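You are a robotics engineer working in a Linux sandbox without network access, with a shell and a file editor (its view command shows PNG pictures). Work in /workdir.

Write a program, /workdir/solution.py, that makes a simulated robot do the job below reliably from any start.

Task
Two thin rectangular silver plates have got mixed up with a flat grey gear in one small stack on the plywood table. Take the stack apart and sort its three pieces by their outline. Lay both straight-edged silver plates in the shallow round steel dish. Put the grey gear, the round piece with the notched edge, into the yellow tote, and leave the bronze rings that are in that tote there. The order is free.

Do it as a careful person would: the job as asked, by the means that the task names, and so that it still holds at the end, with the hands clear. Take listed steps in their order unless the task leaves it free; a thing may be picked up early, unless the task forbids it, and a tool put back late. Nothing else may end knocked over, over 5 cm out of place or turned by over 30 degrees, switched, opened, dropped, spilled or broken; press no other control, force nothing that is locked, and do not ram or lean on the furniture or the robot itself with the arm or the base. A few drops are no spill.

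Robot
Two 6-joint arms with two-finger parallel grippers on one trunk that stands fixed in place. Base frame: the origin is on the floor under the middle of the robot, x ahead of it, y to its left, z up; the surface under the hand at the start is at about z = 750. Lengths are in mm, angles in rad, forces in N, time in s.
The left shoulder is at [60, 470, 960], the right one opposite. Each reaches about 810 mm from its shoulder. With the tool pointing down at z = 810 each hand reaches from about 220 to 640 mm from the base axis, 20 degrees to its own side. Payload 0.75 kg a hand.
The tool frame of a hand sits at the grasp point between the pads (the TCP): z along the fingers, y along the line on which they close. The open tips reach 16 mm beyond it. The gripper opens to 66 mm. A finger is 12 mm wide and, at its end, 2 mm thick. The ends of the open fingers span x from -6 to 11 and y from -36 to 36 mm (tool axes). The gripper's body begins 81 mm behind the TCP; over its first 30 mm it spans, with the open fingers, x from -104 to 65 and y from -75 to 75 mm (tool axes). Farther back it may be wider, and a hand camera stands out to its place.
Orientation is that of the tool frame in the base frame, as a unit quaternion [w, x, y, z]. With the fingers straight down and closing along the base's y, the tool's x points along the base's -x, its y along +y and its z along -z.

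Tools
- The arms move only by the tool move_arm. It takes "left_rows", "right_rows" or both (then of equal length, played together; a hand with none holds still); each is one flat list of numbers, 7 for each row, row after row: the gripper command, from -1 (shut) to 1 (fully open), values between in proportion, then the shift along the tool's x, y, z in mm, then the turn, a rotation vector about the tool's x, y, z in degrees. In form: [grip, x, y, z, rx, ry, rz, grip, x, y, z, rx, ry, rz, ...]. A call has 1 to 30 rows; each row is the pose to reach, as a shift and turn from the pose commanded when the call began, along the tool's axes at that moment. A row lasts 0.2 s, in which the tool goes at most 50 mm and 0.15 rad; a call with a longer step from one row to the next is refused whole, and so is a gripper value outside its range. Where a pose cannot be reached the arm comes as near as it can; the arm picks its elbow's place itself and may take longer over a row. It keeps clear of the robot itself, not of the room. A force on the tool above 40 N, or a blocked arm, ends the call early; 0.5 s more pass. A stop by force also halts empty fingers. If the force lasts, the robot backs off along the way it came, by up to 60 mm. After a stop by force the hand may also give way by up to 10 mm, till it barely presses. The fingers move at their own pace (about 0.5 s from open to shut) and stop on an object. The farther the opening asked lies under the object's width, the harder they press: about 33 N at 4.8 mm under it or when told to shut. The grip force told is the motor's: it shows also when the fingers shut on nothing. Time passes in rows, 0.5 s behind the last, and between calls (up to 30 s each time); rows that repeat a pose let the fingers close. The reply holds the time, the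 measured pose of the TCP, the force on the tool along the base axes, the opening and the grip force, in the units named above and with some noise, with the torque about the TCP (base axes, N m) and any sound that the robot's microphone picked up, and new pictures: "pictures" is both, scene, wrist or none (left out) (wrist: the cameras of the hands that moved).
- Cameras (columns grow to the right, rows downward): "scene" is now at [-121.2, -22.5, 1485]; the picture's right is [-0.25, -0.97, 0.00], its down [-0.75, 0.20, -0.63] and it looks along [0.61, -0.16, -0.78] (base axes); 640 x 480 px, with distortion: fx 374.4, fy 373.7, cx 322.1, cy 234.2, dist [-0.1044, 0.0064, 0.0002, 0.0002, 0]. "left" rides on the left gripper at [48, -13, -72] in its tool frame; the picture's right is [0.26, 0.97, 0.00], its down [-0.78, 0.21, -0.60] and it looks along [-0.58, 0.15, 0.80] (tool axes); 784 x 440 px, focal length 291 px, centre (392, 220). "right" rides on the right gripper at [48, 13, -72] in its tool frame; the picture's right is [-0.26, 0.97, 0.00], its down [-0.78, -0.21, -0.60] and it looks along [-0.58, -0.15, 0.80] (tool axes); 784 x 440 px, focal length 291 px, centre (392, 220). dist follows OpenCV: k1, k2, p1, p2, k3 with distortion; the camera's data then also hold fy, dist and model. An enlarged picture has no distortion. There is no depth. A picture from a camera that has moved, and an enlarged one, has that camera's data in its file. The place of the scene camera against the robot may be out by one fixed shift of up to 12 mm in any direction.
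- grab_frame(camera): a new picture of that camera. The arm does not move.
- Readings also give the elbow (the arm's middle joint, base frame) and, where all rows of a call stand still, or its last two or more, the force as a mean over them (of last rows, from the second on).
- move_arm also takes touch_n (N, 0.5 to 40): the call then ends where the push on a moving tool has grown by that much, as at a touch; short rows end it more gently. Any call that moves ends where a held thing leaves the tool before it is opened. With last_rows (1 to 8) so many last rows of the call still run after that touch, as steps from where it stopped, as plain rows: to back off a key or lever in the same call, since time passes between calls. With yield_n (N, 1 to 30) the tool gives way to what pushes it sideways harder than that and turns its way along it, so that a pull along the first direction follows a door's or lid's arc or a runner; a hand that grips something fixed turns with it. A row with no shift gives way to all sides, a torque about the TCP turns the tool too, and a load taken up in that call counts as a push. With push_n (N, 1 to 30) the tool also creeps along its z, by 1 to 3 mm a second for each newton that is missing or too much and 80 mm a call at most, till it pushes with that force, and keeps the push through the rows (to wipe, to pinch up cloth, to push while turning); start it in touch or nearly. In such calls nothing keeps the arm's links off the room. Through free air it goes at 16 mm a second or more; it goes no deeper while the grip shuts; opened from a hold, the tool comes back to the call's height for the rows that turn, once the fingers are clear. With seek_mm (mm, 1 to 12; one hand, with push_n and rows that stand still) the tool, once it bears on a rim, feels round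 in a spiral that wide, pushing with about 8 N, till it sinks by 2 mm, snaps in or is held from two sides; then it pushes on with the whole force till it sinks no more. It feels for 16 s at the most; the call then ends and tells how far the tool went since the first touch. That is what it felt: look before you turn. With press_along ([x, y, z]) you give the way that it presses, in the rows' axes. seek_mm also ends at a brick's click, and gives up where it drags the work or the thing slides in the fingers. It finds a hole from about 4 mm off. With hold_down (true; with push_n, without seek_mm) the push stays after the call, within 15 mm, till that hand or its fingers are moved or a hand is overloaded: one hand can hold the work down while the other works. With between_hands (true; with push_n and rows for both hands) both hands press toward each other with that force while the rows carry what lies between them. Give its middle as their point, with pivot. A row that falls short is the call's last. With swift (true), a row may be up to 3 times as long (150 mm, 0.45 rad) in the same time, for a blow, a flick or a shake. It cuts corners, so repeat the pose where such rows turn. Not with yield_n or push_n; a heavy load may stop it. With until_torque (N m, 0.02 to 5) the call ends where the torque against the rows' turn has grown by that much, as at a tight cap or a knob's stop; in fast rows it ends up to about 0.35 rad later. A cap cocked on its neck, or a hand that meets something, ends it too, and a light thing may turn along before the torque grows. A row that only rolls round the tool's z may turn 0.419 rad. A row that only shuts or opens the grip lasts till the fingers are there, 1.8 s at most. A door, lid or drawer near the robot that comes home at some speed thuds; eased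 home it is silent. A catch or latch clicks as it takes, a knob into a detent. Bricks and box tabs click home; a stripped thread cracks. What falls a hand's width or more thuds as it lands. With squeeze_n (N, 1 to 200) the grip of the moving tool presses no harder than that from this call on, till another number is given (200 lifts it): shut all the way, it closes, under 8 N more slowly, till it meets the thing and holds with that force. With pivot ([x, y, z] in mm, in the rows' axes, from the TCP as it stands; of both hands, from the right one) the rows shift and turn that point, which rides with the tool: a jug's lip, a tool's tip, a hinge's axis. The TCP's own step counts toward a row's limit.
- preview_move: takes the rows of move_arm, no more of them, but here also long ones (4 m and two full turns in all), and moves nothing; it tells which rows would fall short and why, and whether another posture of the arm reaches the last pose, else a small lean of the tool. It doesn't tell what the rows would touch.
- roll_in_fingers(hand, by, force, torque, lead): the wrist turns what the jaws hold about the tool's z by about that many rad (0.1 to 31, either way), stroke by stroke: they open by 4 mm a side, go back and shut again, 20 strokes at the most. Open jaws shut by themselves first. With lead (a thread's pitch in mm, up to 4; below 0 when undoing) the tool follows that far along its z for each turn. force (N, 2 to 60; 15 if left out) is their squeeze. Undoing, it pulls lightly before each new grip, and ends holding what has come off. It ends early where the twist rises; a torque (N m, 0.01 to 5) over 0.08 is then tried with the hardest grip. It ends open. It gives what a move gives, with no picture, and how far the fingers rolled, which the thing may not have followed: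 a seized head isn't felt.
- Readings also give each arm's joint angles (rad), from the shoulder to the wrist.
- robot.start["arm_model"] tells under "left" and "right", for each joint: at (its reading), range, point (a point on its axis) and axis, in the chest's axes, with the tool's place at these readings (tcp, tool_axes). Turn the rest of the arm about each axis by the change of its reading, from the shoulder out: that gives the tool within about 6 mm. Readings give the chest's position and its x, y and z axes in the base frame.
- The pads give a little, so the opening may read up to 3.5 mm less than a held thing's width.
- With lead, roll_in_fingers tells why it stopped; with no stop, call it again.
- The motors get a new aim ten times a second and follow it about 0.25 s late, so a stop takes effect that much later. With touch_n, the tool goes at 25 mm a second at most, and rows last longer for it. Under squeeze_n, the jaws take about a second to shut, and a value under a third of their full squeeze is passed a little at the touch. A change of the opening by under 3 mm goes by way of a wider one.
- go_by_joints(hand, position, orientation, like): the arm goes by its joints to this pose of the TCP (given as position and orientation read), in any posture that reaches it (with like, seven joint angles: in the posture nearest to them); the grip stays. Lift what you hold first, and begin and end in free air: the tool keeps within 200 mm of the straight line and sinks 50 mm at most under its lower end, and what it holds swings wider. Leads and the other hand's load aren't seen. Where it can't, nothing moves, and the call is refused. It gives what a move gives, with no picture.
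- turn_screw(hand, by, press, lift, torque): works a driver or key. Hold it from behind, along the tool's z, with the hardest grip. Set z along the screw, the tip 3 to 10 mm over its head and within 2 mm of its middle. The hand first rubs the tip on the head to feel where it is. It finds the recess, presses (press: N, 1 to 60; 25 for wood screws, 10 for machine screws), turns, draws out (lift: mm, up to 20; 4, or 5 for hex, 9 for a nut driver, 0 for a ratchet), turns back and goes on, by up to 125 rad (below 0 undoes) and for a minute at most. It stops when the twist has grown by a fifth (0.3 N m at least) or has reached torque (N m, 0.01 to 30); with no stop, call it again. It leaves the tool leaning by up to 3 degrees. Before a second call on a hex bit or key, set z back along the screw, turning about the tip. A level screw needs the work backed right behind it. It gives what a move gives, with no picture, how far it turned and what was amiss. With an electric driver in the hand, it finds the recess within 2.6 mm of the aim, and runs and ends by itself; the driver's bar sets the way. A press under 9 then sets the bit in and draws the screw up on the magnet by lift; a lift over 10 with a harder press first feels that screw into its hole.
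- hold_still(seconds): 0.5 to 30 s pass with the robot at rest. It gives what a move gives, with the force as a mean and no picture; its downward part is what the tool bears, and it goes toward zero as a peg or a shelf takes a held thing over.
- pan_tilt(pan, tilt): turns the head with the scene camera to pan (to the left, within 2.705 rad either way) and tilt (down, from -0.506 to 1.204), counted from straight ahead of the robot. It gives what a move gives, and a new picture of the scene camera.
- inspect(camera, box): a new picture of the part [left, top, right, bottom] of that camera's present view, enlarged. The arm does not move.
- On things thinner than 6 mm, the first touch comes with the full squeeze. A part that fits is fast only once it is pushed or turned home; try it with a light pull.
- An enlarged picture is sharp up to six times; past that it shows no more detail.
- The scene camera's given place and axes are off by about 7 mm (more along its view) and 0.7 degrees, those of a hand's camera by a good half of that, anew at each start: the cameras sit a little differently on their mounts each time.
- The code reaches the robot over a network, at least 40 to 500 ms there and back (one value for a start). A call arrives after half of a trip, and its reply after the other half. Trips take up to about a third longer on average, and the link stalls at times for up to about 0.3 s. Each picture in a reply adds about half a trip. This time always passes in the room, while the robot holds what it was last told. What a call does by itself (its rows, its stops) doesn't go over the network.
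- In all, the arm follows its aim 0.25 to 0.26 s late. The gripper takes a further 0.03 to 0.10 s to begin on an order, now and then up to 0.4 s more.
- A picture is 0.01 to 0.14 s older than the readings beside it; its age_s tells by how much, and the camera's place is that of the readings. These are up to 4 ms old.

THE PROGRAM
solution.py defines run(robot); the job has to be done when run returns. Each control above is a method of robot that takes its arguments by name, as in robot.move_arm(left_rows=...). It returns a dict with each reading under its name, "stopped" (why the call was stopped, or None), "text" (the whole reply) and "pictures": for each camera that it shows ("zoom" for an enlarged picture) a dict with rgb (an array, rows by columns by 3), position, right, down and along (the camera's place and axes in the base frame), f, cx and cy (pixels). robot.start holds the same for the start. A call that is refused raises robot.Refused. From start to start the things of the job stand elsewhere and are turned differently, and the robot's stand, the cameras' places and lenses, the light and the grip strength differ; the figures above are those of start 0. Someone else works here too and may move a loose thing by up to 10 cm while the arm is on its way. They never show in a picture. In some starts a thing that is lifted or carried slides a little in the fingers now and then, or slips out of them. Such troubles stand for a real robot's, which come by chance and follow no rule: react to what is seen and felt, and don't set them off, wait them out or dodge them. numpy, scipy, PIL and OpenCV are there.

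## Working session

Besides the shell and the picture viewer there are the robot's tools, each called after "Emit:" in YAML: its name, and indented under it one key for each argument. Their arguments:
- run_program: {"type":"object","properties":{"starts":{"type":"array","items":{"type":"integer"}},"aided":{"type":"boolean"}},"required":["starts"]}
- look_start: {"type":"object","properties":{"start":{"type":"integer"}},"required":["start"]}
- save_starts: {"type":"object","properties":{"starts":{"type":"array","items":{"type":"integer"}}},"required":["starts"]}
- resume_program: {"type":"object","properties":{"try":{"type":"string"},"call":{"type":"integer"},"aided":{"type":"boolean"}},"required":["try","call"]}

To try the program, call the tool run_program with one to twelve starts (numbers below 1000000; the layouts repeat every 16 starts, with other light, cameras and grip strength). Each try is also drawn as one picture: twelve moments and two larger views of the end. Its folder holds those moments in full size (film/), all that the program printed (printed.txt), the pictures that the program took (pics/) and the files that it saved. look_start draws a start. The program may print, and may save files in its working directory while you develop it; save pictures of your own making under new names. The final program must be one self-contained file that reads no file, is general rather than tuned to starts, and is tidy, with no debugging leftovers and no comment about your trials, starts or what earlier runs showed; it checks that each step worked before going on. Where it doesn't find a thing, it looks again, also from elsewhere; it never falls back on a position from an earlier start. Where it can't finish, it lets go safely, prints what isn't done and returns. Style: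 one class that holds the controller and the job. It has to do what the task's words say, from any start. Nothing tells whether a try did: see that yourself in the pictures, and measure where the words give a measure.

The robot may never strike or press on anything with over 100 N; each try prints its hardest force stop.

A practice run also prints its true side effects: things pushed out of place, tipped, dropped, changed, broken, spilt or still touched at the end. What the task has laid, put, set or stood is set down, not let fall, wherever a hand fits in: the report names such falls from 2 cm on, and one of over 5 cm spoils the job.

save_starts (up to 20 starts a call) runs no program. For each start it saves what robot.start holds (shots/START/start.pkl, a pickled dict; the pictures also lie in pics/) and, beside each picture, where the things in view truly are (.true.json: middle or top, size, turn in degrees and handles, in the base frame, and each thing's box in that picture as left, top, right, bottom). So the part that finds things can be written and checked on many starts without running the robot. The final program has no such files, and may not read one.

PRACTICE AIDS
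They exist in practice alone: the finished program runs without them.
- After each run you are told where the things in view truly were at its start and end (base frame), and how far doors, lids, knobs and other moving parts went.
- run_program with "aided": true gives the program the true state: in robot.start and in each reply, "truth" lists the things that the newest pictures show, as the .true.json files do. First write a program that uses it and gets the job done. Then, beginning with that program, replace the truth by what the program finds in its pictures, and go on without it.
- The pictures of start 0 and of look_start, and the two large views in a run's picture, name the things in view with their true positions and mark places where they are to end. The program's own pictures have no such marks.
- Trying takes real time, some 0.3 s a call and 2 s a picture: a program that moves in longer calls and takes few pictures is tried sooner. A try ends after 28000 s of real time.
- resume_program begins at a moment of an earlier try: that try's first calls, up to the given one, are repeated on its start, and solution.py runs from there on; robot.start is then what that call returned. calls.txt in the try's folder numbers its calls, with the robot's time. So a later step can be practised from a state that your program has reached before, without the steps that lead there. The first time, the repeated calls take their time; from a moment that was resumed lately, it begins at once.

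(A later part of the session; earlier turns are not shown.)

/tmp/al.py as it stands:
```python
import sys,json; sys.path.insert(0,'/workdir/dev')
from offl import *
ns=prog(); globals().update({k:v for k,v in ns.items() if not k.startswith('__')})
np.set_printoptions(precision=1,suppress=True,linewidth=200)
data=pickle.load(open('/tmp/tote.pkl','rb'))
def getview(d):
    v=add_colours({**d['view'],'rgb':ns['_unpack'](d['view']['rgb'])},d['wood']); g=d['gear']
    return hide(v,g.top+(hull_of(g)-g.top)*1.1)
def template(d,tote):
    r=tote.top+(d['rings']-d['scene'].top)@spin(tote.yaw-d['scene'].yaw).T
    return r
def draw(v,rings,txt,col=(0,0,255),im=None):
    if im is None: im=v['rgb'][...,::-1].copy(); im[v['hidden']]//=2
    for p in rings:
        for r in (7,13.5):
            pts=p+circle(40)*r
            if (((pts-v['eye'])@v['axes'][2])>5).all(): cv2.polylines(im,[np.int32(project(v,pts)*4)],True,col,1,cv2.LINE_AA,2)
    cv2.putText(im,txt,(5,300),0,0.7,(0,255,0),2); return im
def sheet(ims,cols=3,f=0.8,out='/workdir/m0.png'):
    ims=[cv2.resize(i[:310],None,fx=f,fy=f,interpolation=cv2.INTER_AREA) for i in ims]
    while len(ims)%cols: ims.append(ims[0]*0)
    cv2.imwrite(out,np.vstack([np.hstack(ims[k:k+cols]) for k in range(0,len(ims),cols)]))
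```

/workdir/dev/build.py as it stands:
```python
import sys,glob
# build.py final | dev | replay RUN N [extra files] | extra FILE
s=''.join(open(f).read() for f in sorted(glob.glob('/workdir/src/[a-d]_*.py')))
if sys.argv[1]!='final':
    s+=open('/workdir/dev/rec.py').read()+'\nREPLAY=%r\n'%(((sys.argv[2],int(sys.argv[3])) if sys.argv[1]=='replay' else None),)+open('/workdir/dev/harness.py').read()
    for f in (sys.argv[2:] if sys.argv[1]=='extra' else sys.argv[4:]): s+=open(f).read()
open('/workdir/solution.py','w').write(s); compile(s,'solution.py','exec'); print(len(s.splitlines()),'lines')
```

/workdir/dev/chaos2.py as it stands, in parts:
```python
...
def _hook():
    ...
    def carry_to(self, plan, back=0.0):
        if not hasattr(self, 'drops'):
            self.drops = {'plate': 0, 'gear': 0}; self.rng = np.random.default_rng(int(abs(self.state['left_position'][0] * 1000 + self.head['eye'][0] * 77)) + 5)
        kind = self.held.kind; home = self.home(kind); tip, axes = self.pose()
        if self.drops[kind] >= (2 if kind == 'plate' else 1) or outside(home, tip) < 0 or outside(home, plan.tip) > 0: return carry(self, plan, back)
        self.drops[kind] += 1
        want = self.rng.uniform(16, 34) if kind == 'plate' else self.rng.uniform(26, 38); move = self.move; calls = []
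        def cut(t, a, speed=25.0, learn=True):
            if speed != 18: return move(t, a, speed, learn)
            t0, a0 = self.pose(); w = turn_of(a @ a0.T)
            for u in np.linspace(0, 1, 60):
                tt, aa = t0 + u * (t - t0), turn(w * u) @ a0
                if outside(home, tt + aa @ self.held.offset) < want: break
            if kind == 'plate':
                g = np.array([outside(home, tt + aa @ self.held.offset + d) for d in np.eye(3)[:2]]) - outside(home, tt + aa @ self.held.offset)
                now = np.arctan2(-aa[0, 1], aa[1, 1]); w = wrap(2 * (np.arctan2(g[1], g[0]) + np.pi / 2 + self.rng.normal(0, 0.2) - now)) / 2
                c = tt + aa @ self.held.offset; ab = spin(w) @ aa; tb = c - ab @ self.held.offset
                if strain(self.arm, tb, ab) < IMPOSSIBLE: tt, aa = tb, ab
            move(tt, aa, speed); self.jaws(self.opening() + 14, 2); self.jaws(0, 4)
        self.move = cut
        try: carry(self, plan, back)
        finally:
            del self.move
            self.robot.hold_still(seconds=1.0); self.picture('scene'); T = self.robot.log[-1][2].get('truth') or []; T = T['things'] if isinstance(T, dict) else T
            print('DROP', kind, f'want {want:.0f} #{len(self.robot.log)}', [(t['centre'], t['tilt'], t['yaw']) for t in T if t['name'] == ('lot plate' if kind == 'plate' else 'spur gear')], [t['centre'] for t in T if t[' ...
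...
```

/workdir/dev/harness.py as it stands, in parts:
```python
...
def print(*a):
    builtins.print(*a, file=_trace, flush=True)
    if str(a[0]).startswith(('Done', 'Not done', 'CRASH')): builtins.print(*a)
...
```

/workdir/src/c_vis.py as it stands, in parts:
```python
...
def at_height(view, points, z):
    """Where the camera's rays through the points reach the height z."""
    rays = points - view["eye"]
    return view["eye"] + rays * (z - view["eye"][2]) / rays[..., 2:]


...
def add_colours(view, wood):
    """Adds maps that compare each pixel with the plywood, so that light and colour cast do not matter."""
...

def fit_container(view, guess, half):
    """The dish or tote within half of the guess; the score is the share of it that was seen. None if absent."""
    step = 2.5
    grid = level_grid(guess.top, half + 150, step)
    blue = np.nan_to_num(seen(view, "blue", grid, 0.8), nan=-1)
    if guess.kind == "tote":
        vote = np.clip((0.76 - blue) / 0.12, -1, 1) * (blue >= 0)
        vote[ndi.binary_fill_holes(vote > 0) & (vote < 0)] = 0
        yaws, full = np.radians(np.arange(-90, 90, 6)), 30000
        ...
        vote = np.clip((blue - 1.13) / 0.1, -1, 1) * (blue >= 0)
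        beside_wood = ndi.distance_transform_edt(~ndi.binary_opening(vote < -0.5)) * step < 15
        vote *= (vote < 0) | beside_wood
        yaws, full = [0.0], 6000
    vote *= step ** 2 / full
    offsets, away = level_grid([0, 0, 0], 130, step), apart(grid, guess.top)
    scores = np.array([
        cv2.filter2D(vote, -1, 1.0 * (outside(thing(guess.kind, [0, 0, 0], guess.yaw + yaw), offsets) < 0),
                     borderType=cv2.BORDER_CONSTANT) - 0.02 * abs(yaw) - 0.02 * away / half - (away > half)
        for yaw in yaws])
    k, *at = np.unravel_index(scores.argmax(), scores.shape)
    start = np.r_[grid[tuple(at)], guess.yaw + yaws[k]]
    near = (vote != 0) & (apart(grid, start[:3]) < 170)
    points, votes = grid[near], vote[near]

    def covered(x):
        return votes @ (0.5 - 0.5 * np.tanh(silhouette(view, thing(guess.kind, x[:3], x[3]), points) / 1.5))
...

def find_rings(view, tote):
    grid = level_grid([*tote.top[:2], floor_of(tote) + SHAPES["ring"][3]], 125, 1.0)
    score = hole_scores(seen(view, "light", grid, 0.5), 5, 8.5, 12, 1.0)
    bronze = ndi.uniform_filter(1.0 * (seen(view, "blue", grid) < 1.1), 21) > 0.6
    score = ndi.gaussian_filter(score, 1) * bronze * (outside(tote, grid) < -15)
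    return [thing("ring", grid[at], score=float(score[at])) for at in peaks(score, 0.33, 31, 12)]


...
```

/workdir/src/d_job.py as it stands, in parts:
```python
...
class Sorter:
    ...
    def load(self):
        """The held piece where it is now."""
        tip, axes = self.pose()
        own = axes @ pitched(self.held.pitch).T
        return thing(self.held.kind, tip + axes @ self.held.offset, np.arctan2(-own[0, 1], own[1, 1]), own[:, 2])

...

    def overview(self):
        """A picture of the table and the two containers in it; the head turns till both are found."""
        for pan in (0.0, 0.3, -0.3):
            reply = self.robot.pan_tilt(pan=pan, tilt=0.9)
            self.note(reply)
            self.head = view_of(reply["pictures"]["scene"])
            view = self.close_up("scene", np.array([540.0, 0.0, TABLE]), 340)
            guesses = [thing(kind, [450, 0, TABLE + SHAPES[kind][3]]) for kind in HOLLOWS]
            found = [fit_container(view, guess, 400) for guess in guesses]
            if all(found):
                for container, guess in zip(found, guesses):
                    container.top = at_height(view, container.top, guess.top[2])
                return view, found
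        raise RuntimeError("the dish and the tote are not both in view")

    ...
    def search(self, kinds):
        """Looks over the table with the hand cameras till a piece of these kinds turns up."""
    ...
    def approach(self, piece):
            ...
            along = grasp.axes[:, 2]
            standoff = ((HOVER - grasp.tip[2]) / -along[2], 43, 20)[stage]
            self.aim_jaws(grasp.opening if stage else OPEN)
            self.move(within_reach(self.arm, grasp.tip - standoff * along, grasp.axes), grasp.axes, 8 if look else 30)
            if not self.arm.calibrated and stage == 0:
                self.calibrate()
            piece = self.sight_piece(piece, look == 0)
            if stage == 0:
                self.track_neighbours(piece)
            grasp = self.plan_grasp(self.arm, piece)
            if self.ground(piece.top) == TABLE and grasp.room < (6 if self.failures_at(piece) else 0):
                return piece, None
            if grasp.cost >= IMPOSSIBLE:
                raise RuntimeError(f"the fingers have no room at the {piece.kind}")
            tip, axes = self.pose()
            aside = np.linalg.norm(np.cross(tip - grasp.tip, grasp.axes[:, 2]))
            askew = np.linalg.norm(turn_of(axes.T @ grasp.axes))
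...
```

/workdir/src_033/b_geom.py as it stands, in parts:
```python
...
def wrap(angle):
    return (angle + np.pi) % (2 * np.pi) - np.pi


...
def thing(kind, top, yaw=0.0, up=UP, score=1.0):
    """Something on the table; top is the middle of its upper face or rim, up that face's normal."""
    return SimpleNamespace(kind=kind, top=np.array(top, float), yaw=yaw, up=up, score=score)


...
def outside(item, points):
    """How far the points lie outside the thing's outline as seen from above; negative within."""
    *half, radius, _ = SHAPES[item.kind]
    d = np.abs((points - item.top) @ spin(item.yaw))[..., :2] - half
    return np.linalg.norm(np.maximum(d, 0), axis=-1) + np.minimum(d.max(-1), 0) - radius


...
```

View /workdir/m0.png

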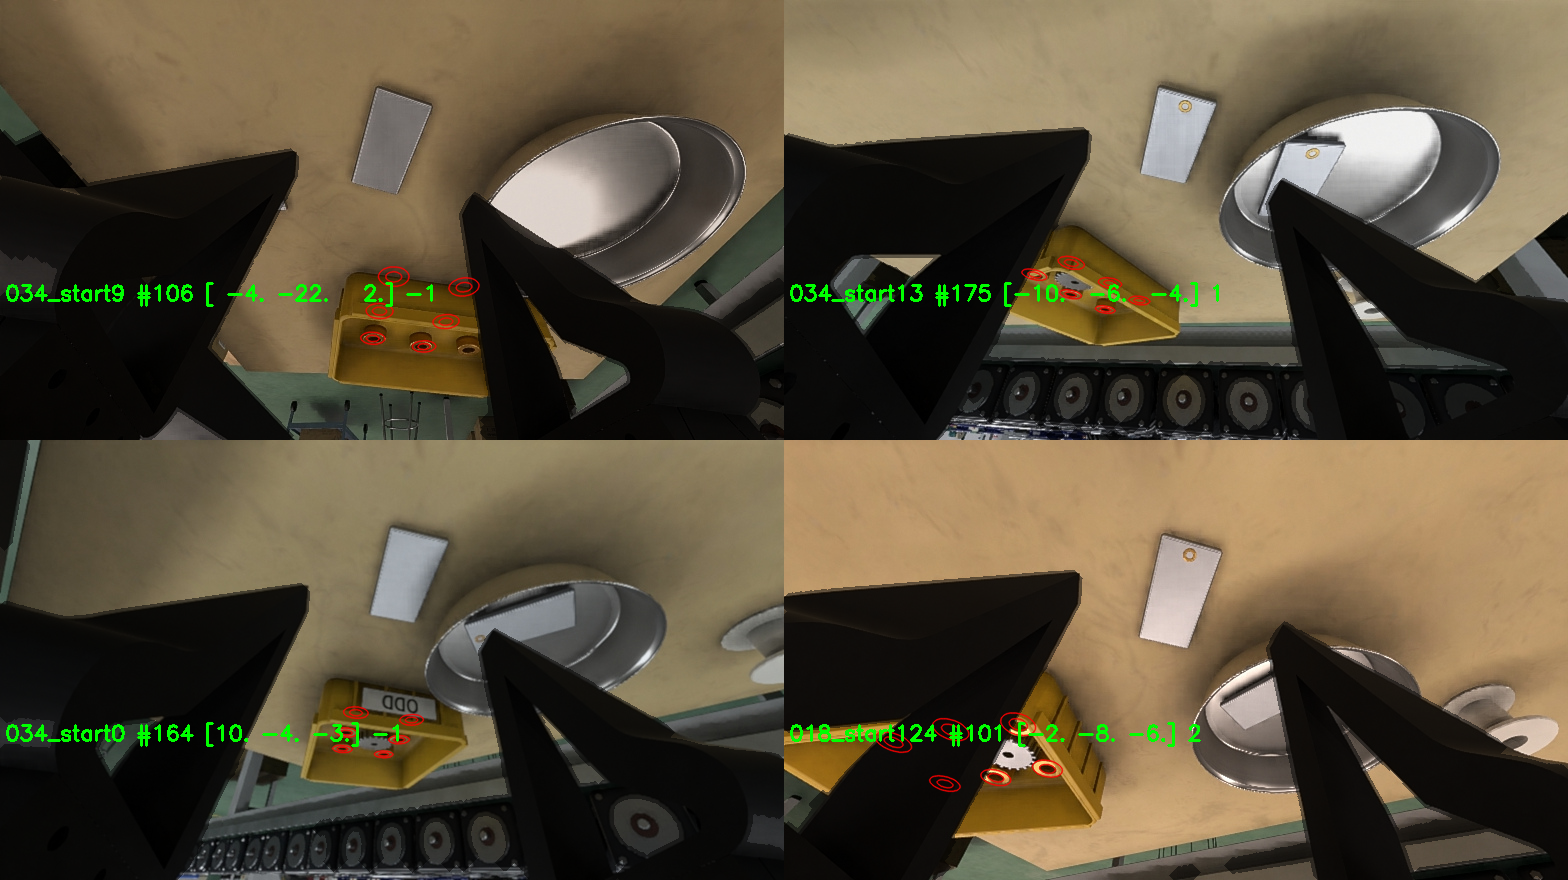

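```bash
cd /workdir; cat > /tmp/t8.py <<'E'
exec(open('/tmp/al.py').read()); import inspect
src=open('/workdir/src/c_vis.py').read(); a=src.index('def fit_container'); b=src.index('def find_rings')
fs={}
for w in (0.02,0.08,0.15):
    g=dict(ns); exec(src[a:b].replace('0.02 * abs(yaw)',f'{w} * abs(yaw)'),g); fs[w]=g['fit_container']
U=ns['_unpack']; R={w:[] for w in fs}; O={w:[] for w in fs}; T={w:[] for w in fs}; seenr=set()
for d in data:
    if d['tip'][2]>800:
        v=getview(d)
        for w,f in fs.items():
            t=f(v,d['before'],130); R[w].append(abs(np.degrees(wrap(2*(t.yaw-d['scene'].yaw))/2)))
    if d['run'] in seenr: continue
    seenr.add(d['run']); start,log,views=pickle.load(open(f"runs/{d['run']}/log.pkl",'rb'))
    v=[v for t,v,k in views if t=='overview'][0]; v=add_colours({**v,'rgb':U(v['rgb'])},None)
    for w,f in fs.items():
        t=f(v,thing('tote',[450,0,800]),400); O[w].append([*t.top[:2],np.degrees(t.yaw)])
    for tag,v,k in views:
        if tag!='track_neighbours' or outside(d['scene'],at_height(v,v['eye']+v['axes'][2],760))>110: continue
        v=add_colours({**v,'rgb':U(v['rgb'])},d['wood'])
        for w,f in fs.items():
            t=f(v,d['scene'],40); T[w].append(np.nan if t is None else round(abs(np.degrees(wrap(2*(t.yaw-d['scene'].yaw))/2))))
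for w in fs:
    D=np.array(O[w])-O[0.02]; D[:,2]=(D[:,2]+90)%180-90
    print(w,np.percentile(R[w],[50,90,98,100]),np.abs(D).max(0),T[w])
E
python3 /tmp/t8.py
```

```text
0.02 [ 2.1  5.4  9.  13.1] [0. 0. 0.] [0, 0, 1, 2, 2, 2, 2, 2, 2, 2, 2, 0, 1, 1, 1, 1, 7, 0, 5, 81, 81, 85, 2]
0.08 [ 2.   5.4  8.9 12.7] [0.9 0.4 0.1] [0, 0, 1, 2, 2, 2, 2, 2, 2, 2, 2, 0, 1, 1, 1, 1, 7, 0, 5, 2, 81, 4, 2]
0.15 [ 2.   5.3  8.9 12.4] [0.9 0.4 0.1] [0, 0, 1, 2, 2, 2, 2, 2, 2, 2, 2, 0, 1, 1, 1, 1, 7, 0, 5, 2, 4, 4, 2]
```

```bash
cd /workdir; grep -n 'abs(yaw) -' src/c_vis.py; sed -i 's/- 0.02 \* abs(yaw) - 0.02 \* away/- 0.15 * abs(yaw) - 0.02 * away/' src/c_vis.py; grep -n 'abs(yaw) -' src/c_vis.py; diff -r src_033 src | grep -c '^[<>]'; python3 dev/build.py dev
```

```text
322:                     borderType=cv2.BORDER_CONSTANT) - 0.02 * abs(yaw) - 0.02 * away / half - (away > half)
322:                     borderType=cv2.BORDER_CONSTANT) - 0.15 * abs(yaw) - 0.02 * away / half - (away > half)
50
1481 lines
```

Emit:
run_program:
  starts: [184,185,186,187,188,189,190,191,192,193,194,195]

```text
start 184: the program ran to its end; ended at 179 s after 111 calls; force stops 0; side effects: none; picture: runs/037_start184/film.png
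truly, at the start (base frame, mm): lot plate middle [290.0, 50.0, 769.0], turned 0.0 degrees; steel parts dish middle [415.0, 164.0, 771.0], turned 85.0 degrees; spur gear middle [290.0, 50.0, 761.0], turned 0.0 degrees; odd parts tote middle [565.0, -97.0, 775.0], turned -46.0 degrees; lot plate middle [290.0, 50.0, 752.0], turned 0.0 degrees; bronze bush middle [503.0, -116.0, 760.0], turned -26.0 degrees; bronze bush middle [541.0, -72.0, 760.0], turned -69.0 degrees; bronze bush middle [549.0, -160.0, 760.0], turned -60.0 degrees; bronze bush middle [589.0, -123.0, 760.0], turned -52.0 degrees; bronze bush middle [585.0, -35.0, 760.0], turned -23.0 degrees; bronze bush middle [626.0, -81.0, 760.0], turned -61.0 degrees; coil bobbin middle [550.0, 280.0, 768.0], turned 0.0 degrees
truly, at the end (base frame, mm): lot plate middle [409.0, 139.0, 766.0], turned -12.0 degrees; steel parts dish middle [415.0, 164.0, 771.0], turned 85.0 degrees; spur gear middle [544.0, -115.0, 760.0], turned 46.0 degrees; odd parts tote middle [565.0, -97.0, 775.0], turned -47.0 degrees; lot plate middle [420.0, 185.0, 766.0], turned -12.0 degrees; coil bobbin middle [550.0, 280.0, 768.0], turned 0.0 degrees
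Done: all three pieces are sorted.

start 185: the program ran to its end; ended at 237 s after 148 calls; force stops 0; side effects: none; picture: runs/037_start185/film.png
truly, at the start (base frame, mm): lot plate middle [290.0, 100.0, 769.0], turned 0.0 degrees; steel parts dish middle [574.0, 156.0, 771.0], turned -133.0 degrees; spur gear middle [290.0, 100.0, 761.0], turned 0.0 degrees; odd parts tote middle [446.0, -87.0, 775.0], turned 78.0 degrees; lot plate middle [290.0, 100.0, 752.0], turned 0.0 degrees; bronze bush middle [384.0, -105.0, 760.0], turned 102.0 degrees; bronze bush middle [399.0, -46.0, 760.0], turned 63.0 degrees; bronze bush middle [439.0, -121.0, 760.0], turned 55.0 degrees; bronze bush middle [454.0, -52.0, 760.0], turned 72.0 degrees; bronze bush middle [497.0, -128.0, 760.0], turned 98.0 degrees; bronze bush middle [507.0, -64.0, 760.0], turned 65.0 degrees; coil bobbin middle [550.0, 330.0, 768.0], turned 0.0 degrees
truly, at the end (base frame, mm): lot plate middle [580.0, 177.0, 766.0], turned -17.0 degrees; steel parts dish middle [574.0, 156.0, 771.0], turned -134.0 degrees; spur gear middle [419.0, -86.0, 760.0], turned -20.0 degrees; odd parts tote middle [446.0, -87.0, 775.0], turned 78.0 degrees; lot plate middle [572.0, 133.0, 766.0], turned -17.0 degrees; coil bobbin middle [550.0, 330.0, 768.0], turned 0.0 degrees
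Done: all three pieces are sorted.

start 186: the program ran to its end; ended at 198 s after 115 calls; force stops 0; side effects: none; picture: runs/037_start186/film.png
truly, at the start (base frame, mm): lot plate middle [340.0, -50.0, 769.0], turned 0.0 degrees; steel parts dish middle [351.0, 86.0, 771.0], turned 163.0 degrees; spur gear middle [340.0, -50.0, 761.0], turned 0.0 degrees; odd parts tote middle [482.0, -248.0, 775.0], turned -124.0 degrees; lot plate middle [340.0, -50.0, 752.0], turned 0.0 degrees; bronze bush middle [417.0, -247.0, 760.0], turned -137.0 degrees; bronze bush middle [462.0, -277.0, 760.0], turned -129.0 degrees; bronze bush middle [450.0, -192.0, 760.0], turned -104.0 degrees; bronze bush middle [511.0, -304.0, 760.0], turned -139.0 degrees; bronze bush middle [501.0, -219.0, 760.0], turned -147.0 degrees; bronze bush middle [547.0, -254.0, 760.0], turned -100.0 degrees; coil bobbin middle [600.0, 180.0, 768.0], turned 0.0 degrees
truly, at the end (base frame, mm): lot plate middle [303.0, 117.0, 766.0], turned -9.0 degrees; steel parts dish middle [307.0, 146.0, 771.0], turned 168.0 degrees; spur gear middle [504.0, -258.0, 760.0], turned 55.0 degrees; odd parts tote middle [482.0, -248.0, 775.0], turned -124.0 degrees; lot plate middle [313.0, 164.0, 766.0], turned -11.0 degrees; bronze bush middle [417.0, -247.0, 760.0], turned -137.0 degrees; bronze bush middle [462.0, -277.0, 760.0], turned -129.0 degrees; bronze bush middle [511.0, -304.0, 760.0], turned -139.0 degrees; bronze bush middle [450.0, -192.0, 760.0], turned -104.0 degrees; bronze bush middle [501.0, -219.0, 760.0], turned -147.0 degrees
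Done: all three pieces are sorted.

start 187: the program ran to its end; ended at 213 s after 110 calls; force stops 0; side effects: none; picture: runs/037_start187/film.png
truly, at the start (base frame, mm): lot plate middle [290.0, 0.0, 769.0], turned 0.0 degrees; steel parts dish middle [393.0, 171.0, 771.0], turned 58.0 degrees; spur gear middle [290.0, 0.0, 761.0], turned 0.0 degrees; odd parts tote middle [402.0, -192.0, 775.0], turned 98.0 degrees; lot plate middle [290.0, 0.0, 752.0], turned 0.0 degrees; bronze bush middle [344.0, -169.0, 760.0], turned 83.0 degrees; bronze bush middle [398.0, -157.0, 760.0], turned 92.0 degrees; bronze bush middle [349.0, -230.0, 760.0], turned 121.0 degrees; bronze bush middle [407.0, -226.0, 760.0], turned 75.0 degrees; bronze bush middle [452.0, -150.0, 760.0], turned 84.0 degrees; bronze bush middle [463.0, -213.0, 760.0], turned 118.0 degrees; coil bobbin middle [550.0, 230.0, 768.0], turned 0.0 degrees
truly, at the end (base frame, mm): lot plate middle [380.0, 143.0, 766.0], turned -21.0 degrees; steel parts dish middle [393.0, 171.0, 771.0], turned 57.0 degrees; spur gear middle [432.0, -187.0, 760.0], turned 10.0 degrees; odd parts tote middle [403.0, -194.0, 775.0], turned 98.0 degrees; lot plate middle [405.0, 187.0, 766.0], turned -24.0 degrees; bronze bush middle [350.0, -230.0, 760.0], turned 121.0 degrees; bronze bush middle [407.0, -227.0, 760.0], turned 75.0 degrees; bronze bush middle [344.0, -169.0, 760.0], turned 82.0 degrees; bronze bush middle [464.0, -214.0, 760.0], turned 117.0 degrees; bronze bush middle [398.0, -159.0, 760.0], turned 92.0 degrees
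Done: all three pieces are sorted.

start 188: the program ran to its end; ended at 193 s after 107 calls; force stops 0; side effects: none; picture: runs/037_start188/film.png
truly, at the start (base frame, mm): lot plate middle [340.0, 50.0, 769.0], turned 0.0 degrees; steel parts dish middle [516.0, 142.0, 771.0], turned 82.0 degrees; spur gear middle [340.0, 50.0, 761.0], turned 0.0 degrees; odd parts tote middle [452.0, -123.0, 775.0], turned -17.0 degrees; lot plate middle [340.0, 50.0, 752.0], turned 0.0 degrees; bronze bush middle [419.0, -113.0, 760.0], turned -40.0 degrees; bronze bush middle [407.0, -170.0, 760.0], turned 3.0 degrees; bronze bush middle [439.0, -59.0, 760.0], turned 7.0 degrees; bronze bush middle [486.0, -133.0, 760.0], turned -23.0 degrees; bronze bush middle [470.0, -186.0, 760.0], turned -30.0 degrees; bronze bush middle [497.0, -79.0, 760.0], turned -32.0 degrees; coil bobbin middle [600.0, 280.0, 768.0], turned 0.0 degrees
truly, at the end (base frame, mm): lot plate middle [508.0, 117.0, 766.0], turned -10.0 degrees; steel parts dish middle [516.0, 142.0, 771.0], turned 82.0 degrees; spur gear middle [462.0, -98.0, 760.0], turned -17.0 degrees; odd parts tote middle [452.0, -124.0, 775.0], turned -17.0 degrees; lot plate middle [524.0, 159.0, 766.0], turned -15.0 degrees; bronze bush middle [407.0, -171.0, 760.0], turned 3.0 degrees; bronze bush middle [470.0, -186.0, 760.0], turned -30.0 degrees
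Done: all three pieces are sorted.

start 189: the program ran to its end; ended at 203 s after 112 calls; force stops 0; side effects: none; picture: runs/037_start189/film.png
truly, at the start (base frame, mm): lot plate middle [290.0, -50.0, 769.0], turned 0.0 degrees; steel parts dish middle [371.0, 108.0, 771.0], turned 90.0 degrees; spur gear middle [290.0, -50.0, 761.0], turned 0.0 degrees; odd parts tote middle [519.0, -139.0, 775.0], turned 110.0 degrees; lot plate middle [290.0, -50.0, 752.0], turned 0.0 degrees; coil bobbin middle [550.0, 180.0, 768.0], turned 0.0 degrees; bronze bush middle [457.0, -129.0, 760.0], turned 95.0 degrees; bronze bush middle [476.0, -187.0, 760.0], turned 134.0 degrees; bronze bush middle [507.0, -106.0, 760.0], turned 104.0 degrees; bronze bush middle [531.0, -172.0, 760.0], turned 87.0 degrees; bronze bush middle [559.0, -87.0, 760.0], turned 97.0 degrees; bronze bush middle [584.0, -147.0, 760.0], turned 130.0 degrees
truly, at the end (base frame, mm): lot plate middle [380.0, 125.0, 766.0], turned -14.0 degrees; steel parts dish middle [371.0, 108.0, 771.0], turned 90.0 degrees; spur gear middle [494.0, -144.0, 760.0], turned 28.0 degrees; odd parts tote middle [518.0, -135.0, 775.0], turned 109.0 degrees; lot plate middle [365.0, 81.0, 766.0], turned -14.0 degrees; bronze bush middle [474.0, -183.0, 760.0], turned 133.0 degrees
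Done: all three pieces are sorted.

start 190: the program ran to its end; ended at 203 s after 105 calls; force stops 0; side effects: none; picture: runs/037_start190/film.png
truly, at the start (base frame, mm): lot plate middle [290.0, 0.0, 769.0], turned 0.0 degrees; steel parts dish middle [357.0, 205.0, 771.0], turned -4.0 degrees; spur gear middle [290.0, 0.0, 761.0], turned 0.0 degrees; odd parts tote middle [453.0, -145.0, 775.0], turned -110.0 degrees; lot plate middle [290.0, 0.0, 752.0], turned 0.0 degrees; bronze bush middle [409.0, -98.0, 760.0], turned -90.0 degrees; bronze bush middle [389.0, -159.0, 760.0], turned -123.0 degrees; bronze bush middle [465.0, -112.0, 760.0], turned -133.0 degrees; bronze bush middle [441.0, -178.0, 760.0], turned -116.0 degrees; bronze bush middle [517.0, -136.0, 760.0], turned -87.0 degrees; bronze bush middle [494.0, -193.0, 760.0], turned -125.0 degrees; coil bobbin middle [550.0, 230.0, 768.0], turned 0.0 degrees
truly, at the end (base frame, mm): lot plate middle [350.0, 175.0, 766.0], turned -11.0 degrees; steel parts dish middle [357.0, 206.0, 771.0], turned -5.0 degrees; spur gear middle [474.0, -151.0, 760.0], turned 64.0 degrees; odd parts tote middle [451.0, -144.0, 775.0], turned -110.0 degrees; lot plate middle [364.0, 224.0, 766.0], turned -20.0 degrees; bronze bush middle [388.0, -158.0, 760.0], turned -123.0 degrees; bronze bush middle [439.0, -177.0, 760.0], turned -116.0 degrees
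Done: all three pieces are sorted.

start 191: the program ran to its end; ended at 214 s after 129 calls; force stops 0; side effects: none; picture: runs/037_start191/film.png
truly, at the start (base frame, mm): lot plate middle [340.0, 50.0, 769.0], turned 0.0 degrees; steel parts dish middle [474.0, 257.0, 771.0], turned -78.0 degrees; spur gear middle [340.0, 50.0, 761.0], turned 0.0 degrees; odd parts tote middle [589.0, -147.0, 775.0], turned -84.0 degrees; lot plate middle [340.0, 50.0, 752.0], turned 0.0 degrees; bronze bush middle [528.0, -124.0, 760.0], turned -64.0 degrees; bronze bush middle [538.0, -187.0, 760.0], turned -98.0 degrees; bronze bush middle [586.0, -112.0, 760.0], turned -107.0 degrees; bronze bush middle [592.0, -182.0, 760.0], turned -90.0 degrees; coil bobbin middle [600.0, 280.0, 768.0], turned 0.0 degrees
truly, at the end (base frame, mm): lot plate middle [468.0, 229.0, 766.0], turned -8.0 degrees; steel parts dish middle [473.0, 257.0, 771.0], turned -77.0 degrees; spur gear middle [562.0, -150.0, 760.0], turned -15.0 degrees; odd parts tote middle [589.0, -149.0, 775.0], turned -84.0 degrees; lot plate middle [480.0, 276.0, 766.0], turned -11.0 degrees
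Done: all three pieces are sorted.

start 192: the program ran to its end; ended at 264 s after 136 calls; force stops 0; side effects: none; picture: runs/037_start192/film.png
truly, at the start (base frame, mm): lot plate middle [290.0, -50.0, 769.0], turned 0.0 degrees; steel parts dish middle [430.0, 30.0, 771.0], turned 0.0 degrees; spur gear middle [290.0, -50.0, 761.0], turned 0.0 degrees; odd parts tote middle [498.0, -182.0, 775.0], turned -147.0 degrees; lot plate middle [290.0, -50.0, 752.0], turned 0.0 degrees; coil bobbin middle [550.0, 180.0, 768.0], turned 0.0 degrees; bronze bush middle [490.0, -117.0, 760.0], turned -127.0 degrees; bronze bush middle [438.0, -156.0, 760.0], turned -160.0 degrees; bronze bush middle [468.0, -201.0, 760.0], turned -152.0 degrees; bronze bush middle [503.0, -245.0, 760.0], turned -162.0 degrees; bronze bush middle [527.0, -163.0, 760.0], turned -170.0 degrees; bronze bush middle [555.0, -213.0, 760.0], turned -123.0 degrees
truly, at the end (base frame, mm): lot plate middle [409.0, 46.0, 766.0], turned 54.0 degrees; steel parts dish middle [429.0, 28.0, 771.0], turned 2.0 degrees; spur gear middle [511.0, -201.0, 760.0], turned 31.0 degrees; odd parts tote middle [498.0, -182.0, 775.0], turned -147.0 degrees; lot plate middle [449.0, 18.0, 766.0], turned -121.0 degrees; bronze bush middle [503.0, -244.0, 760.0], turned -162.0 degrees; bronze bush middle [468.0, -201.0, 760.0], turned -152.0 degrees; bronze bush middle [438.0, -155.0, 760.0], turned -160.0 degrees
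Done: all three pieces are sorted.

start 193: the program ran to its end; ended at 210 s after 110 calls; force stops 0; side effects: none; picture: runs/037_start193/film.png
truly, at the start (base frame, mm): lot plate middle [290.0, 50.0, 769.0], turned 0.0 degrees; steel parts dish middle [407.0, 230.0, 771.0], turned 22.0 degrees; spur gear middle [290.0, 50.0, 761.0], turned 0.0 degrees; odd parts tote middle [430.0, -169.0, 775.0], turned 13.0 degrees; lot plate middle [290.0, 50.0, 752.0], turned 0.0 degrees; bronze bush middle [388.0, -120.0, 760.0], turned 36.0 degrees; bronze bush middle [396.0, -177.0, 760.0], turned -10.0 degrees; bronze bush middle [448.0, -109.0, 760.0], turned -2.0 degrees; bronze bush middle [465.0, -161.0, 760.0], turned 7.0 degrees; bronze bush middle [414.0, -232.0, 760.0], turned 33.0 degrees; bronze bush middle [476.0, -215.0, 760.0], turned 0.0 degrees; coil bobbin middle [550.0, 280.0, 768.0], turned 0.0 degrees
truly, at the end (base frame, mm): lot plate middle [404.0, 204.0, 766.0], turned -14.0 degrees; steel parts dish middle [406.0, 229.0, 771.0], turned 23.0 degrees; spur gear middle [425.0, -146.0, 760.0], turned 12.0 degrees; odd parts tote middle [431.0, -168.0, 775.0], turned 13.0 degrees; lot plate middle [412.0, 251.0, 766.0], turned -12.0 degrees; bronze bush middle [415.0, -231.0, 760.0], turned 33.0 degrees; bronze bush middle [397.0, -176.0, 760.0], turned -10.0 degrees; bronze bush middle [477.0, -214.0, 760.0], turned 0.0 degrees; coil bobbin middle [550.0, 280.0, 768.0], turned 0.0 degrees; bronze bush middle [388.0, -119.0, 760.0], turned 36.0 degrees
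Done: all three pieces are sorted.

start 194: the program ran to its end; ended at 183 s after 110 calls; force stops 0; side effects: none; picture: runs/037_start194/film.png
truly, at the start (base frame, mm): lot plate middle [340.0, 50.0, 769.0], turned 0.0 degrees; steel parts dish middle [448.0, 232.0, 771.0], turned 58.0 degrees; spur gear middle [340.0, 50.0, 761.0], turned 0.0 degrees; odd parts tote middle [576.0, -73.0, 775.0], turned 114.0 degrees; lot plate middle [340.0, 50.0, 752.0], turned 0.0 degrees; bronze bush middle [513.0, -67.0, 760.0], turned 99.0 degrees; bronze bush middle [536.0, -124.0, 760.0], turned 137.0 degrees; bronze bush middle [562.0, -41.0, 760.0], turned 108.0 degrees; coil bobbin middle [600.0, 280.0, 768.0], turned 0.0 degrees; bronze bush middle [590.0, -105.0, 760.0], turned 91.0 degrees; bronze bush middle [612.0, -19.0, 760.0], turned 101.0 degrees; bronze bush middle [641.0, -76.0, 760.0], turned 134.0 degrees
truly, at the end (base frame, mm): lot plate middle [454.0, 254.0, 766.0], turned -15.0 degrees; steel parts dish middle [448.0, 232.0, 771.0], turned 58.0 degrees; spur gear middle [553.0, -87.0, 760.0], turned 27.0 degrees; odd parts tote middle [576.0, -73.0, 775.0], turned 114.0 degrees; lot plate middle [444.0, 206.0, 766.0], turned -16.0 degrees
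Done: all three pieces are sorted.

start 195: the program ran to its end; ended at 201 s after 107 calls; force stops 0; side effects: none; picture: runs/037_start195/film.png
truly, at the start (base frame, mm): lot plate middle [290.0, 50.0, 769.0], turned 0.0 degrees; steel parts dish middle [353.0, 234.0, 771.0], turned -40.0 degrees; spur gear middle [290.0, 50.0, 761.0], turned 0.0 degrees; odd parts tote middle [560.0, -20.0, 775.0], turned 144.0 degrees; lot plate middle [290.0, 50.0, 752.0], turned 0.0 degrees; bronze bush middle [503.0, -47.0, 760.0], turned 129.0 degrees; bronze bush middle [551.0, -84.0, 760.0], turned 168.0 degrees; bronze bush middle [531.0, 1.0, 760.0], turned 139.0 degrees; bronze bush middle [588.0, -40.0, 760.0], turned 121.0 degrees; coil bobbin middle [550.0, 280.0, 768.0], turned 0.0 degrees; bronze bush middle [563.0, 45.0, 760.0], turned 131.0 degrees; bronze bush middle [618.0, 10.0, 760.0], turned 164.0 degrees
truly, at the end (base frame, mm): lot plate middle [348.0, 211.0, 766.0], turned -14.0 degrees; steel parts dish middle [353.0, 234.0, 771.0], turned -39.0 degrees; spur gear middle [546.0, -44.0, 760.0], turned 56.0 degrees; odd parts tote middle [559.0, -20.0, 775.0], turned 144.0 degrees; lot plate middle [359.0, 255.0, 766.0], turned -13.0 degrees; coil bobbin middle [550.0, 280.0, 768.0], turned 0.0 degrees
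Done: all three pieces are sorted.
```

```bash
cd /workdir; grep -aH 'Trying again\|fell into' runs/037_*/trace.txt | sed 's/runs.//; s/.trace.txt//'; for s in 189 187 190 191; do echo == $s; grep -a -A22 -m1 'plan_placing \[<tote' runs/037_start$s/trace.txt | grep -a 'plan_placing \[<tote\|look_into \[<tote\|feel_down\| move \|jaws' | sed 's/  */ /g; s/\[<tote[^>]*>\] ->//' | cut -c1-170 | head -16; done
```

```text
037_start185:Trying again: the plate is not where it was
037_start185:Trying again: the plate slipped out of the fingers
037_start191:Trying again: the plate slipped out of the fingers
037_start192:Trying again: the plate slipped out of the fingers
037_start192:Trying again: the plate is not where it was
== 189
 96.5 #55 plan_placing  <plan c5.3 [ 498. -143.5 754. ] y20 t0 room=3.35> 
 101.3 #56 move [[293.6 -54.6 816. ], A, 6] -> None err [ 0.2 -0.6 -1. ] F [-0.5, 0.8, -9.8] o 46.8
 105.3 #57 move [[ 498. -143.5 816. ], A, 18] -> None err [-1.5 0.2 -0.2] F [-20.1, -14.2, 0.2] o 46.8
 105.3 #59 look_into  1.0 <tote [ 522.3 -133.9 799. ] y-65 t0 s1.22>[] rings 6
 105.3 #59 plan_placing  <plan c2.7 [ 498.6 -145. 753.1] y25 t1 room=3.87> 
 111.8 #60 move [[ 498.6 -145. 775.1], A, 6] -> None err [3.6 0.6 0. ] F [-19.4, -13.8, 2.4] o 46.8
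 111.8 #61 look_into  0.7 <tote [ 522.8 -134.4 799. ] y-65 t0 s1.22>[] rings 6
 111.8 #61 plan_placing  <plan c2.3 [ 499.1 -145.5 753.1] y25 t1 room=3.87> 
 116.8 #62 move [[ 499.1 -145.5 756.1], A, 5] -> None err [0.1 0. 0.8] F [5.4, 3.6, 3.6] o 46.8
 120.2 #65 feel_down [738.1] -> True tip [ 498. -144.8 753.3] F [-6.8, -7.3, 8.0]
 121.8 #66 jaws [54.8] -> None o 54.5
 124.2 #67 move [[ 498.9 -144.6 765.1], A, 4] -> None err [-1.8 -0.6 -2.3] F [-2.5, -1.8, -8.7] o 54.6
 127.7 #68 move [[ 497.2 -145.2 850. ], A, 10.0] -> None err [-1.9 -0.2 -2.8] F [-2.3, -1.2, -8.9] o 54.6
 129.4 #69 jaws [66.0] -> None o 66.0
 134.7 #71 move [[ 250.1 -422.8 1035.1], A, 35] -> None err [-2.6 -0.9 6.4] F [9.8, 3.9, 3.9] o 66.0
 146.4 #78 move [[248.2 -50.6 840. ], A, 30] -> None err [ 0.4 -0.7 -1. ] F [-7.9, 23.0, -0.2] o 66.2
== 187
 97.9 #53 plan_placing  <plan c6.2 [ 431.5 -200. 754.1] y8 t1 room=2.23> 
 103.3 #54 move [[295.5 -14.6 816.1], A, 6] -> None err [-0.6 -0.9 -3.9] F [0.9, 3.5, -10.7] o 47.3
 107.8 #55 move [[ 431.5 -200. 816.1], A, 18] -> None err [-0.2 -1.5 -0.3] F [14.5, 11.9, -6.3] o 47.3
 107.8 #57 look_into  4.4 <tote [ 406.8 -199.1 798. ] y-80 t0 s1.18>[] rings 6
 107.8 #57 plan_placing  <plan c3.9 [ 434.1 -192.1 753.6] y10 t4 room=3.82> 
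 107.8 #57 plan_placing  <plan c3.9 [ 434.1 -192.1 753.6] y10 t4 room=3.82> 
 115.5 #58 move [[ 434.1 -192.1 815.6], A, 18] -> None err [-0.5 0.8 0.7] F [15.1, 10.7, -6.2] o 47.3
 115.5 #60 look_into  0.4 <tote [ 407. -198.8 797. ] y-80 t0 s1.18>[] rings 6
 115.5 #60 plan_placing  <plan c3.4 [ 434. -191.5 752.6] y10 t4 room=3.52> 
 122.5 #61 move [[ 434. -191.5 774.6], A, 6] -> None err [ 0.4 -0.1 1. ] F [2.2, 0.8, 4.9] o 47.3
 122.5 #62 look_into  0.3 <tote [ 406.9 -199. 797. ] y-81 t0 s1.18>[] rings 6
 122.5 #62 plan_placing  <plan c3.5 [ 433.9 -191.8 752.6] y10 t4 room=3.32> 
 127.9 #63 move [[ 433.9 -191.8 755.6], A, 5] -> None err [ 0.1 -0.6 -0.5] F [-2.0, -1.0, 3.2] o 47.3
 130.4 #65 feel_down [737.6] -> True tip [ 433.8 -192.7 753.8] F [-1.9, -1.5, 11.7]
 132.0 #66 jaws [55.3] -> None o 55.2
 134.4 #67 move [[ 433.6 -191.6 765.8], A, 4] -> None err [-1.3 -1.7 0. ] F [8.2, 7.7, -9.6] o 55.2
== 190
 97.1 #53 plan_placing  <plan c4.9 [ 478.9 -157. 754.6] y70 t0 room=3.79> 
 102.0 #54 move [[291.8 -0.3 816.9], A, 6] -> None err [-0.7 -1.4 -4.3] F [-0.3, 1.3, -10.3] o 47.4
 107.1 #55 move [[ 478.9 -157. 816.9], A, 18] -> None err [-0.8 0.4 0.3] F [-14.7, -10.3, 0.8] o 47.4
 107.1 #57 look_into  6.8 <tote [ 457.5 -142.1 798. ] y65 t0 s1.06>[] rings 6
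 107.1 #57 plan_placing  <plan c1.6 [ 475.7 -149.7 752.3] y65 t3 room=4.66> 
 113.7 #58 move [[ 475.7 -149.7 774.3], A, 6] -> None err [ 0.6 -0.2 1.3] F [-13.5, -11.1, 2.5] o 47.4
 113.7 #59 look_into  0.0 <tote [ 457.5 -142.1 798. ] y65 t0 s1.06>[] rings 6
 113.7 #59 plan_placing  <plan c0.9 [ 475.7 -149.7 752.3] y65 t3 room=4.66> 
 119.0 #60 move [[ 475.7 -149.7 755.3], A, 5] -> None err [-0.3 -0.8 0.9] F [0.6, -0.5, 6.4] o 47.4
 121.4 #62 feel_down [737.3] -> True tip [ 475.9 -150. 755.2] F [-13.3, -12.6, 8.7]
 123.0 #63 jaws [55.4] -> None o 55.6
 125.6 #64 move [[ 476.1 -148.9 766.4], A, 4] -> None err [2.5 1.4 1.3] F [4.8, 4.0, -7.9] o 55.1
 128.9 #65 move [[ 478.6 -147.5 850. ], A, 10.0] -> None err [0.7 0.2 1.6] F [0.0, 0.1, -8.4] o 55.1
 130.5 #66 jaws [66.0] -> None o 66.2
 135.9 #68 move [[ 250.1 -423. 1035. ], A, 35] -> None err [-2.4 0. 7. ] F [11.2, 4.1, 5.1] o 66.2
 147.9 #75 move [[256.8 0.5 840. ], A, 30] -> None err [-1.1 2. -4. ] F [-9.0, 20.8, 0.0] o 65.9
== 191
 83.9 #53 plan_placing  <plan c5.7 [ 568.1 -148.7 758.2] y6 t19 room=2.90> 
 88.8 #54 move [[341.6 46.1 820.2], A, 6] -> None err [-0.8 -2.9 -8.7] F [2.3, 3.3, -9.8] o 44.1
 93.8 #55 move [[ 568.1 -148.7 820.2], A, 18] -> None err [-0.3 -0.5 1.8] F [-19.9, -12.7, -0.4] o 44.1
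 93.8 #57 look_into  3.1 <tote [ 598.4 -148.8 801. ] y-83 t0 s1.06>[] rings 6
 93.8 #57 plan_placing  <plan c2.3 [ 570.7 -150. 759.2] y7 t18 room=3.08> 
 99.6 #58 move [[ 570.7 -150. 781.2], A, 6] -> None err [1.6 1.4 2. ] F [-19.3, -11.3, 2.5] o 44.1
 99.6 #59 look_into  0.5 <tote [ 597.9 -149. 803. ] y-83 t0 s1.06>[] rings 6
 99.6 #59 plan_placing  <plan c2.1 [ 570.2 -150.3 761.2] y7 t18 room=2.99> 
 104.5 #60 move [[ 570.2 -150.3 764.2], A, 5] -> None err [-1.9 -1.1 -1.8] F [-7.0, -5.9, 3.5] o 44.1
 106.5 #62 feel_down [746.2] -> True tip [ 568.8 -150.6 759. ] F [0.3, 0.5, 4.4]
 107.9 #63 jaws [52.1] -> None o 52.4
 110.3 #64 move [[ 564.9 -151.1 770. ], A, 4] -> None err [-2.9 -1.9 -3.5] F [14.5, 8.6, -8.9] o 52.0
 113.3 #65 move [[ 562.1 -153. 850. ], A, 10.0] -> None err [-1.5 -0.1 -1.4] F [3.0, 1.3, -9.3] o 52.0
 114.7 #66 jaws [66.0] -> None o 66.0
 120.2 #68 move [[ 250. -423. 1034.9], A, 35] -> None err [-5. -1.8 4. ] F [10.1, 3.1, 4.2] o 66.0
 129.8 #75 move [[309.9 51.9 840. ], A, 30] -> None err [-0.2 1.1 -1.2] F [-10.5, 18.1, -0.6] o 66.2
```

```bash
cd /workdir; cat > /tmp/nudge.py <<'E'
import re,glob,sys,numpy as np
for r in sys.argv[1:]:
    out={'tote':[],'dish':[]}
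    for f in sorted(glob.glob(f'runs/{r}_*/trace.txt')):
        L=[l for l in open(f,errors='ignore') if ' survey ' in l]
        for k in out:
            P=[np.array([float(x) for x in re.search(rf'<{k} \[([^\]]*)\]',l)[1].split()]) for l in L]
            out[k].append(round(float(np.linalg.norm(P[-1]-P[0])),1))
    print(r,out)
E
python3 /tmp/nudge.py 013 015 018 027 036 037
```

```text
013 {'tote': [0.1, 0.0, 0.2, 0.1, 0.1, 1.6, 0.0, 0.0, 2.2, 0.0, 0.0, 1.3], 'dish': [0.2, 0.7, 0.6, 0.2, 0.0, 2.4, 3.7, 0.3, 0.4, 0.2, 1.0, 0.2]}
015 {'tote': [0.1, 0.1, 0.0, 0.1, 0.0, 0.1, 0.0, 2.5, 1.3, 0.1, 0.0, 1.1], 'dish': [1.5, 1.0, 1.2, 1.2, 1.4, 0.1, 2.1, 0.1, 0.2, 0.1, 2.7, 0.7]}
018 {'tote': [0.1, 3.4, 1.3, 0.1, 0.0, 5.1, 0.5, 1.6, 0.0, 0.0, 0.1, 2.9], 'dish': [3.4, 0.7, 0.6, 0.2, 0.4, 0.2, 0.2, 0.4, 1.3, 0.6, 1.1, 2.0]}
027 {'tote': [0.0, 2.7, 0.2, 3.7, 1.9, 0.0, 1.0, 0.1, 0.0, 4.0, 0.0, 0.0], 'dish': [0.5, 0.8, 0.1, 0.3, 0.6, 0.3, 68.9, 1.0, 0.2, 0.4, 1.2, 0.2]}
036 {'tote': [0.0, 0.1, 0.4, 0.1], 'dish': [0.3, 0.3, 0.2, 0.4]}
037 {'tote': [0.1, 0.2, 0.1, 2.7, 0.6, 4.1, 1.9, 1.7, 0.4, 1.4, 0.1, 0.6], 'dish': [0.0, 0.2, 73.3, 0.4, 0.4, 0.1, 1.0, 0.7, 2.1, 1.3, 0.1, 0.2]}
```

```bash
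cd /workdir; rm -rf src_037; cp -r src src_037; sed "s/(2 if kind == 'plate' else 1)/(0 if kind == 'plate' else 1)/; s/self.rng.uniform(26, 38)/self.rng.uniform(-40, -12)/" dev/chaos2.py > dev/chaos3.py; python3 dev/build.py extra dev/chaos3.py
```

```text
1513 lines
```

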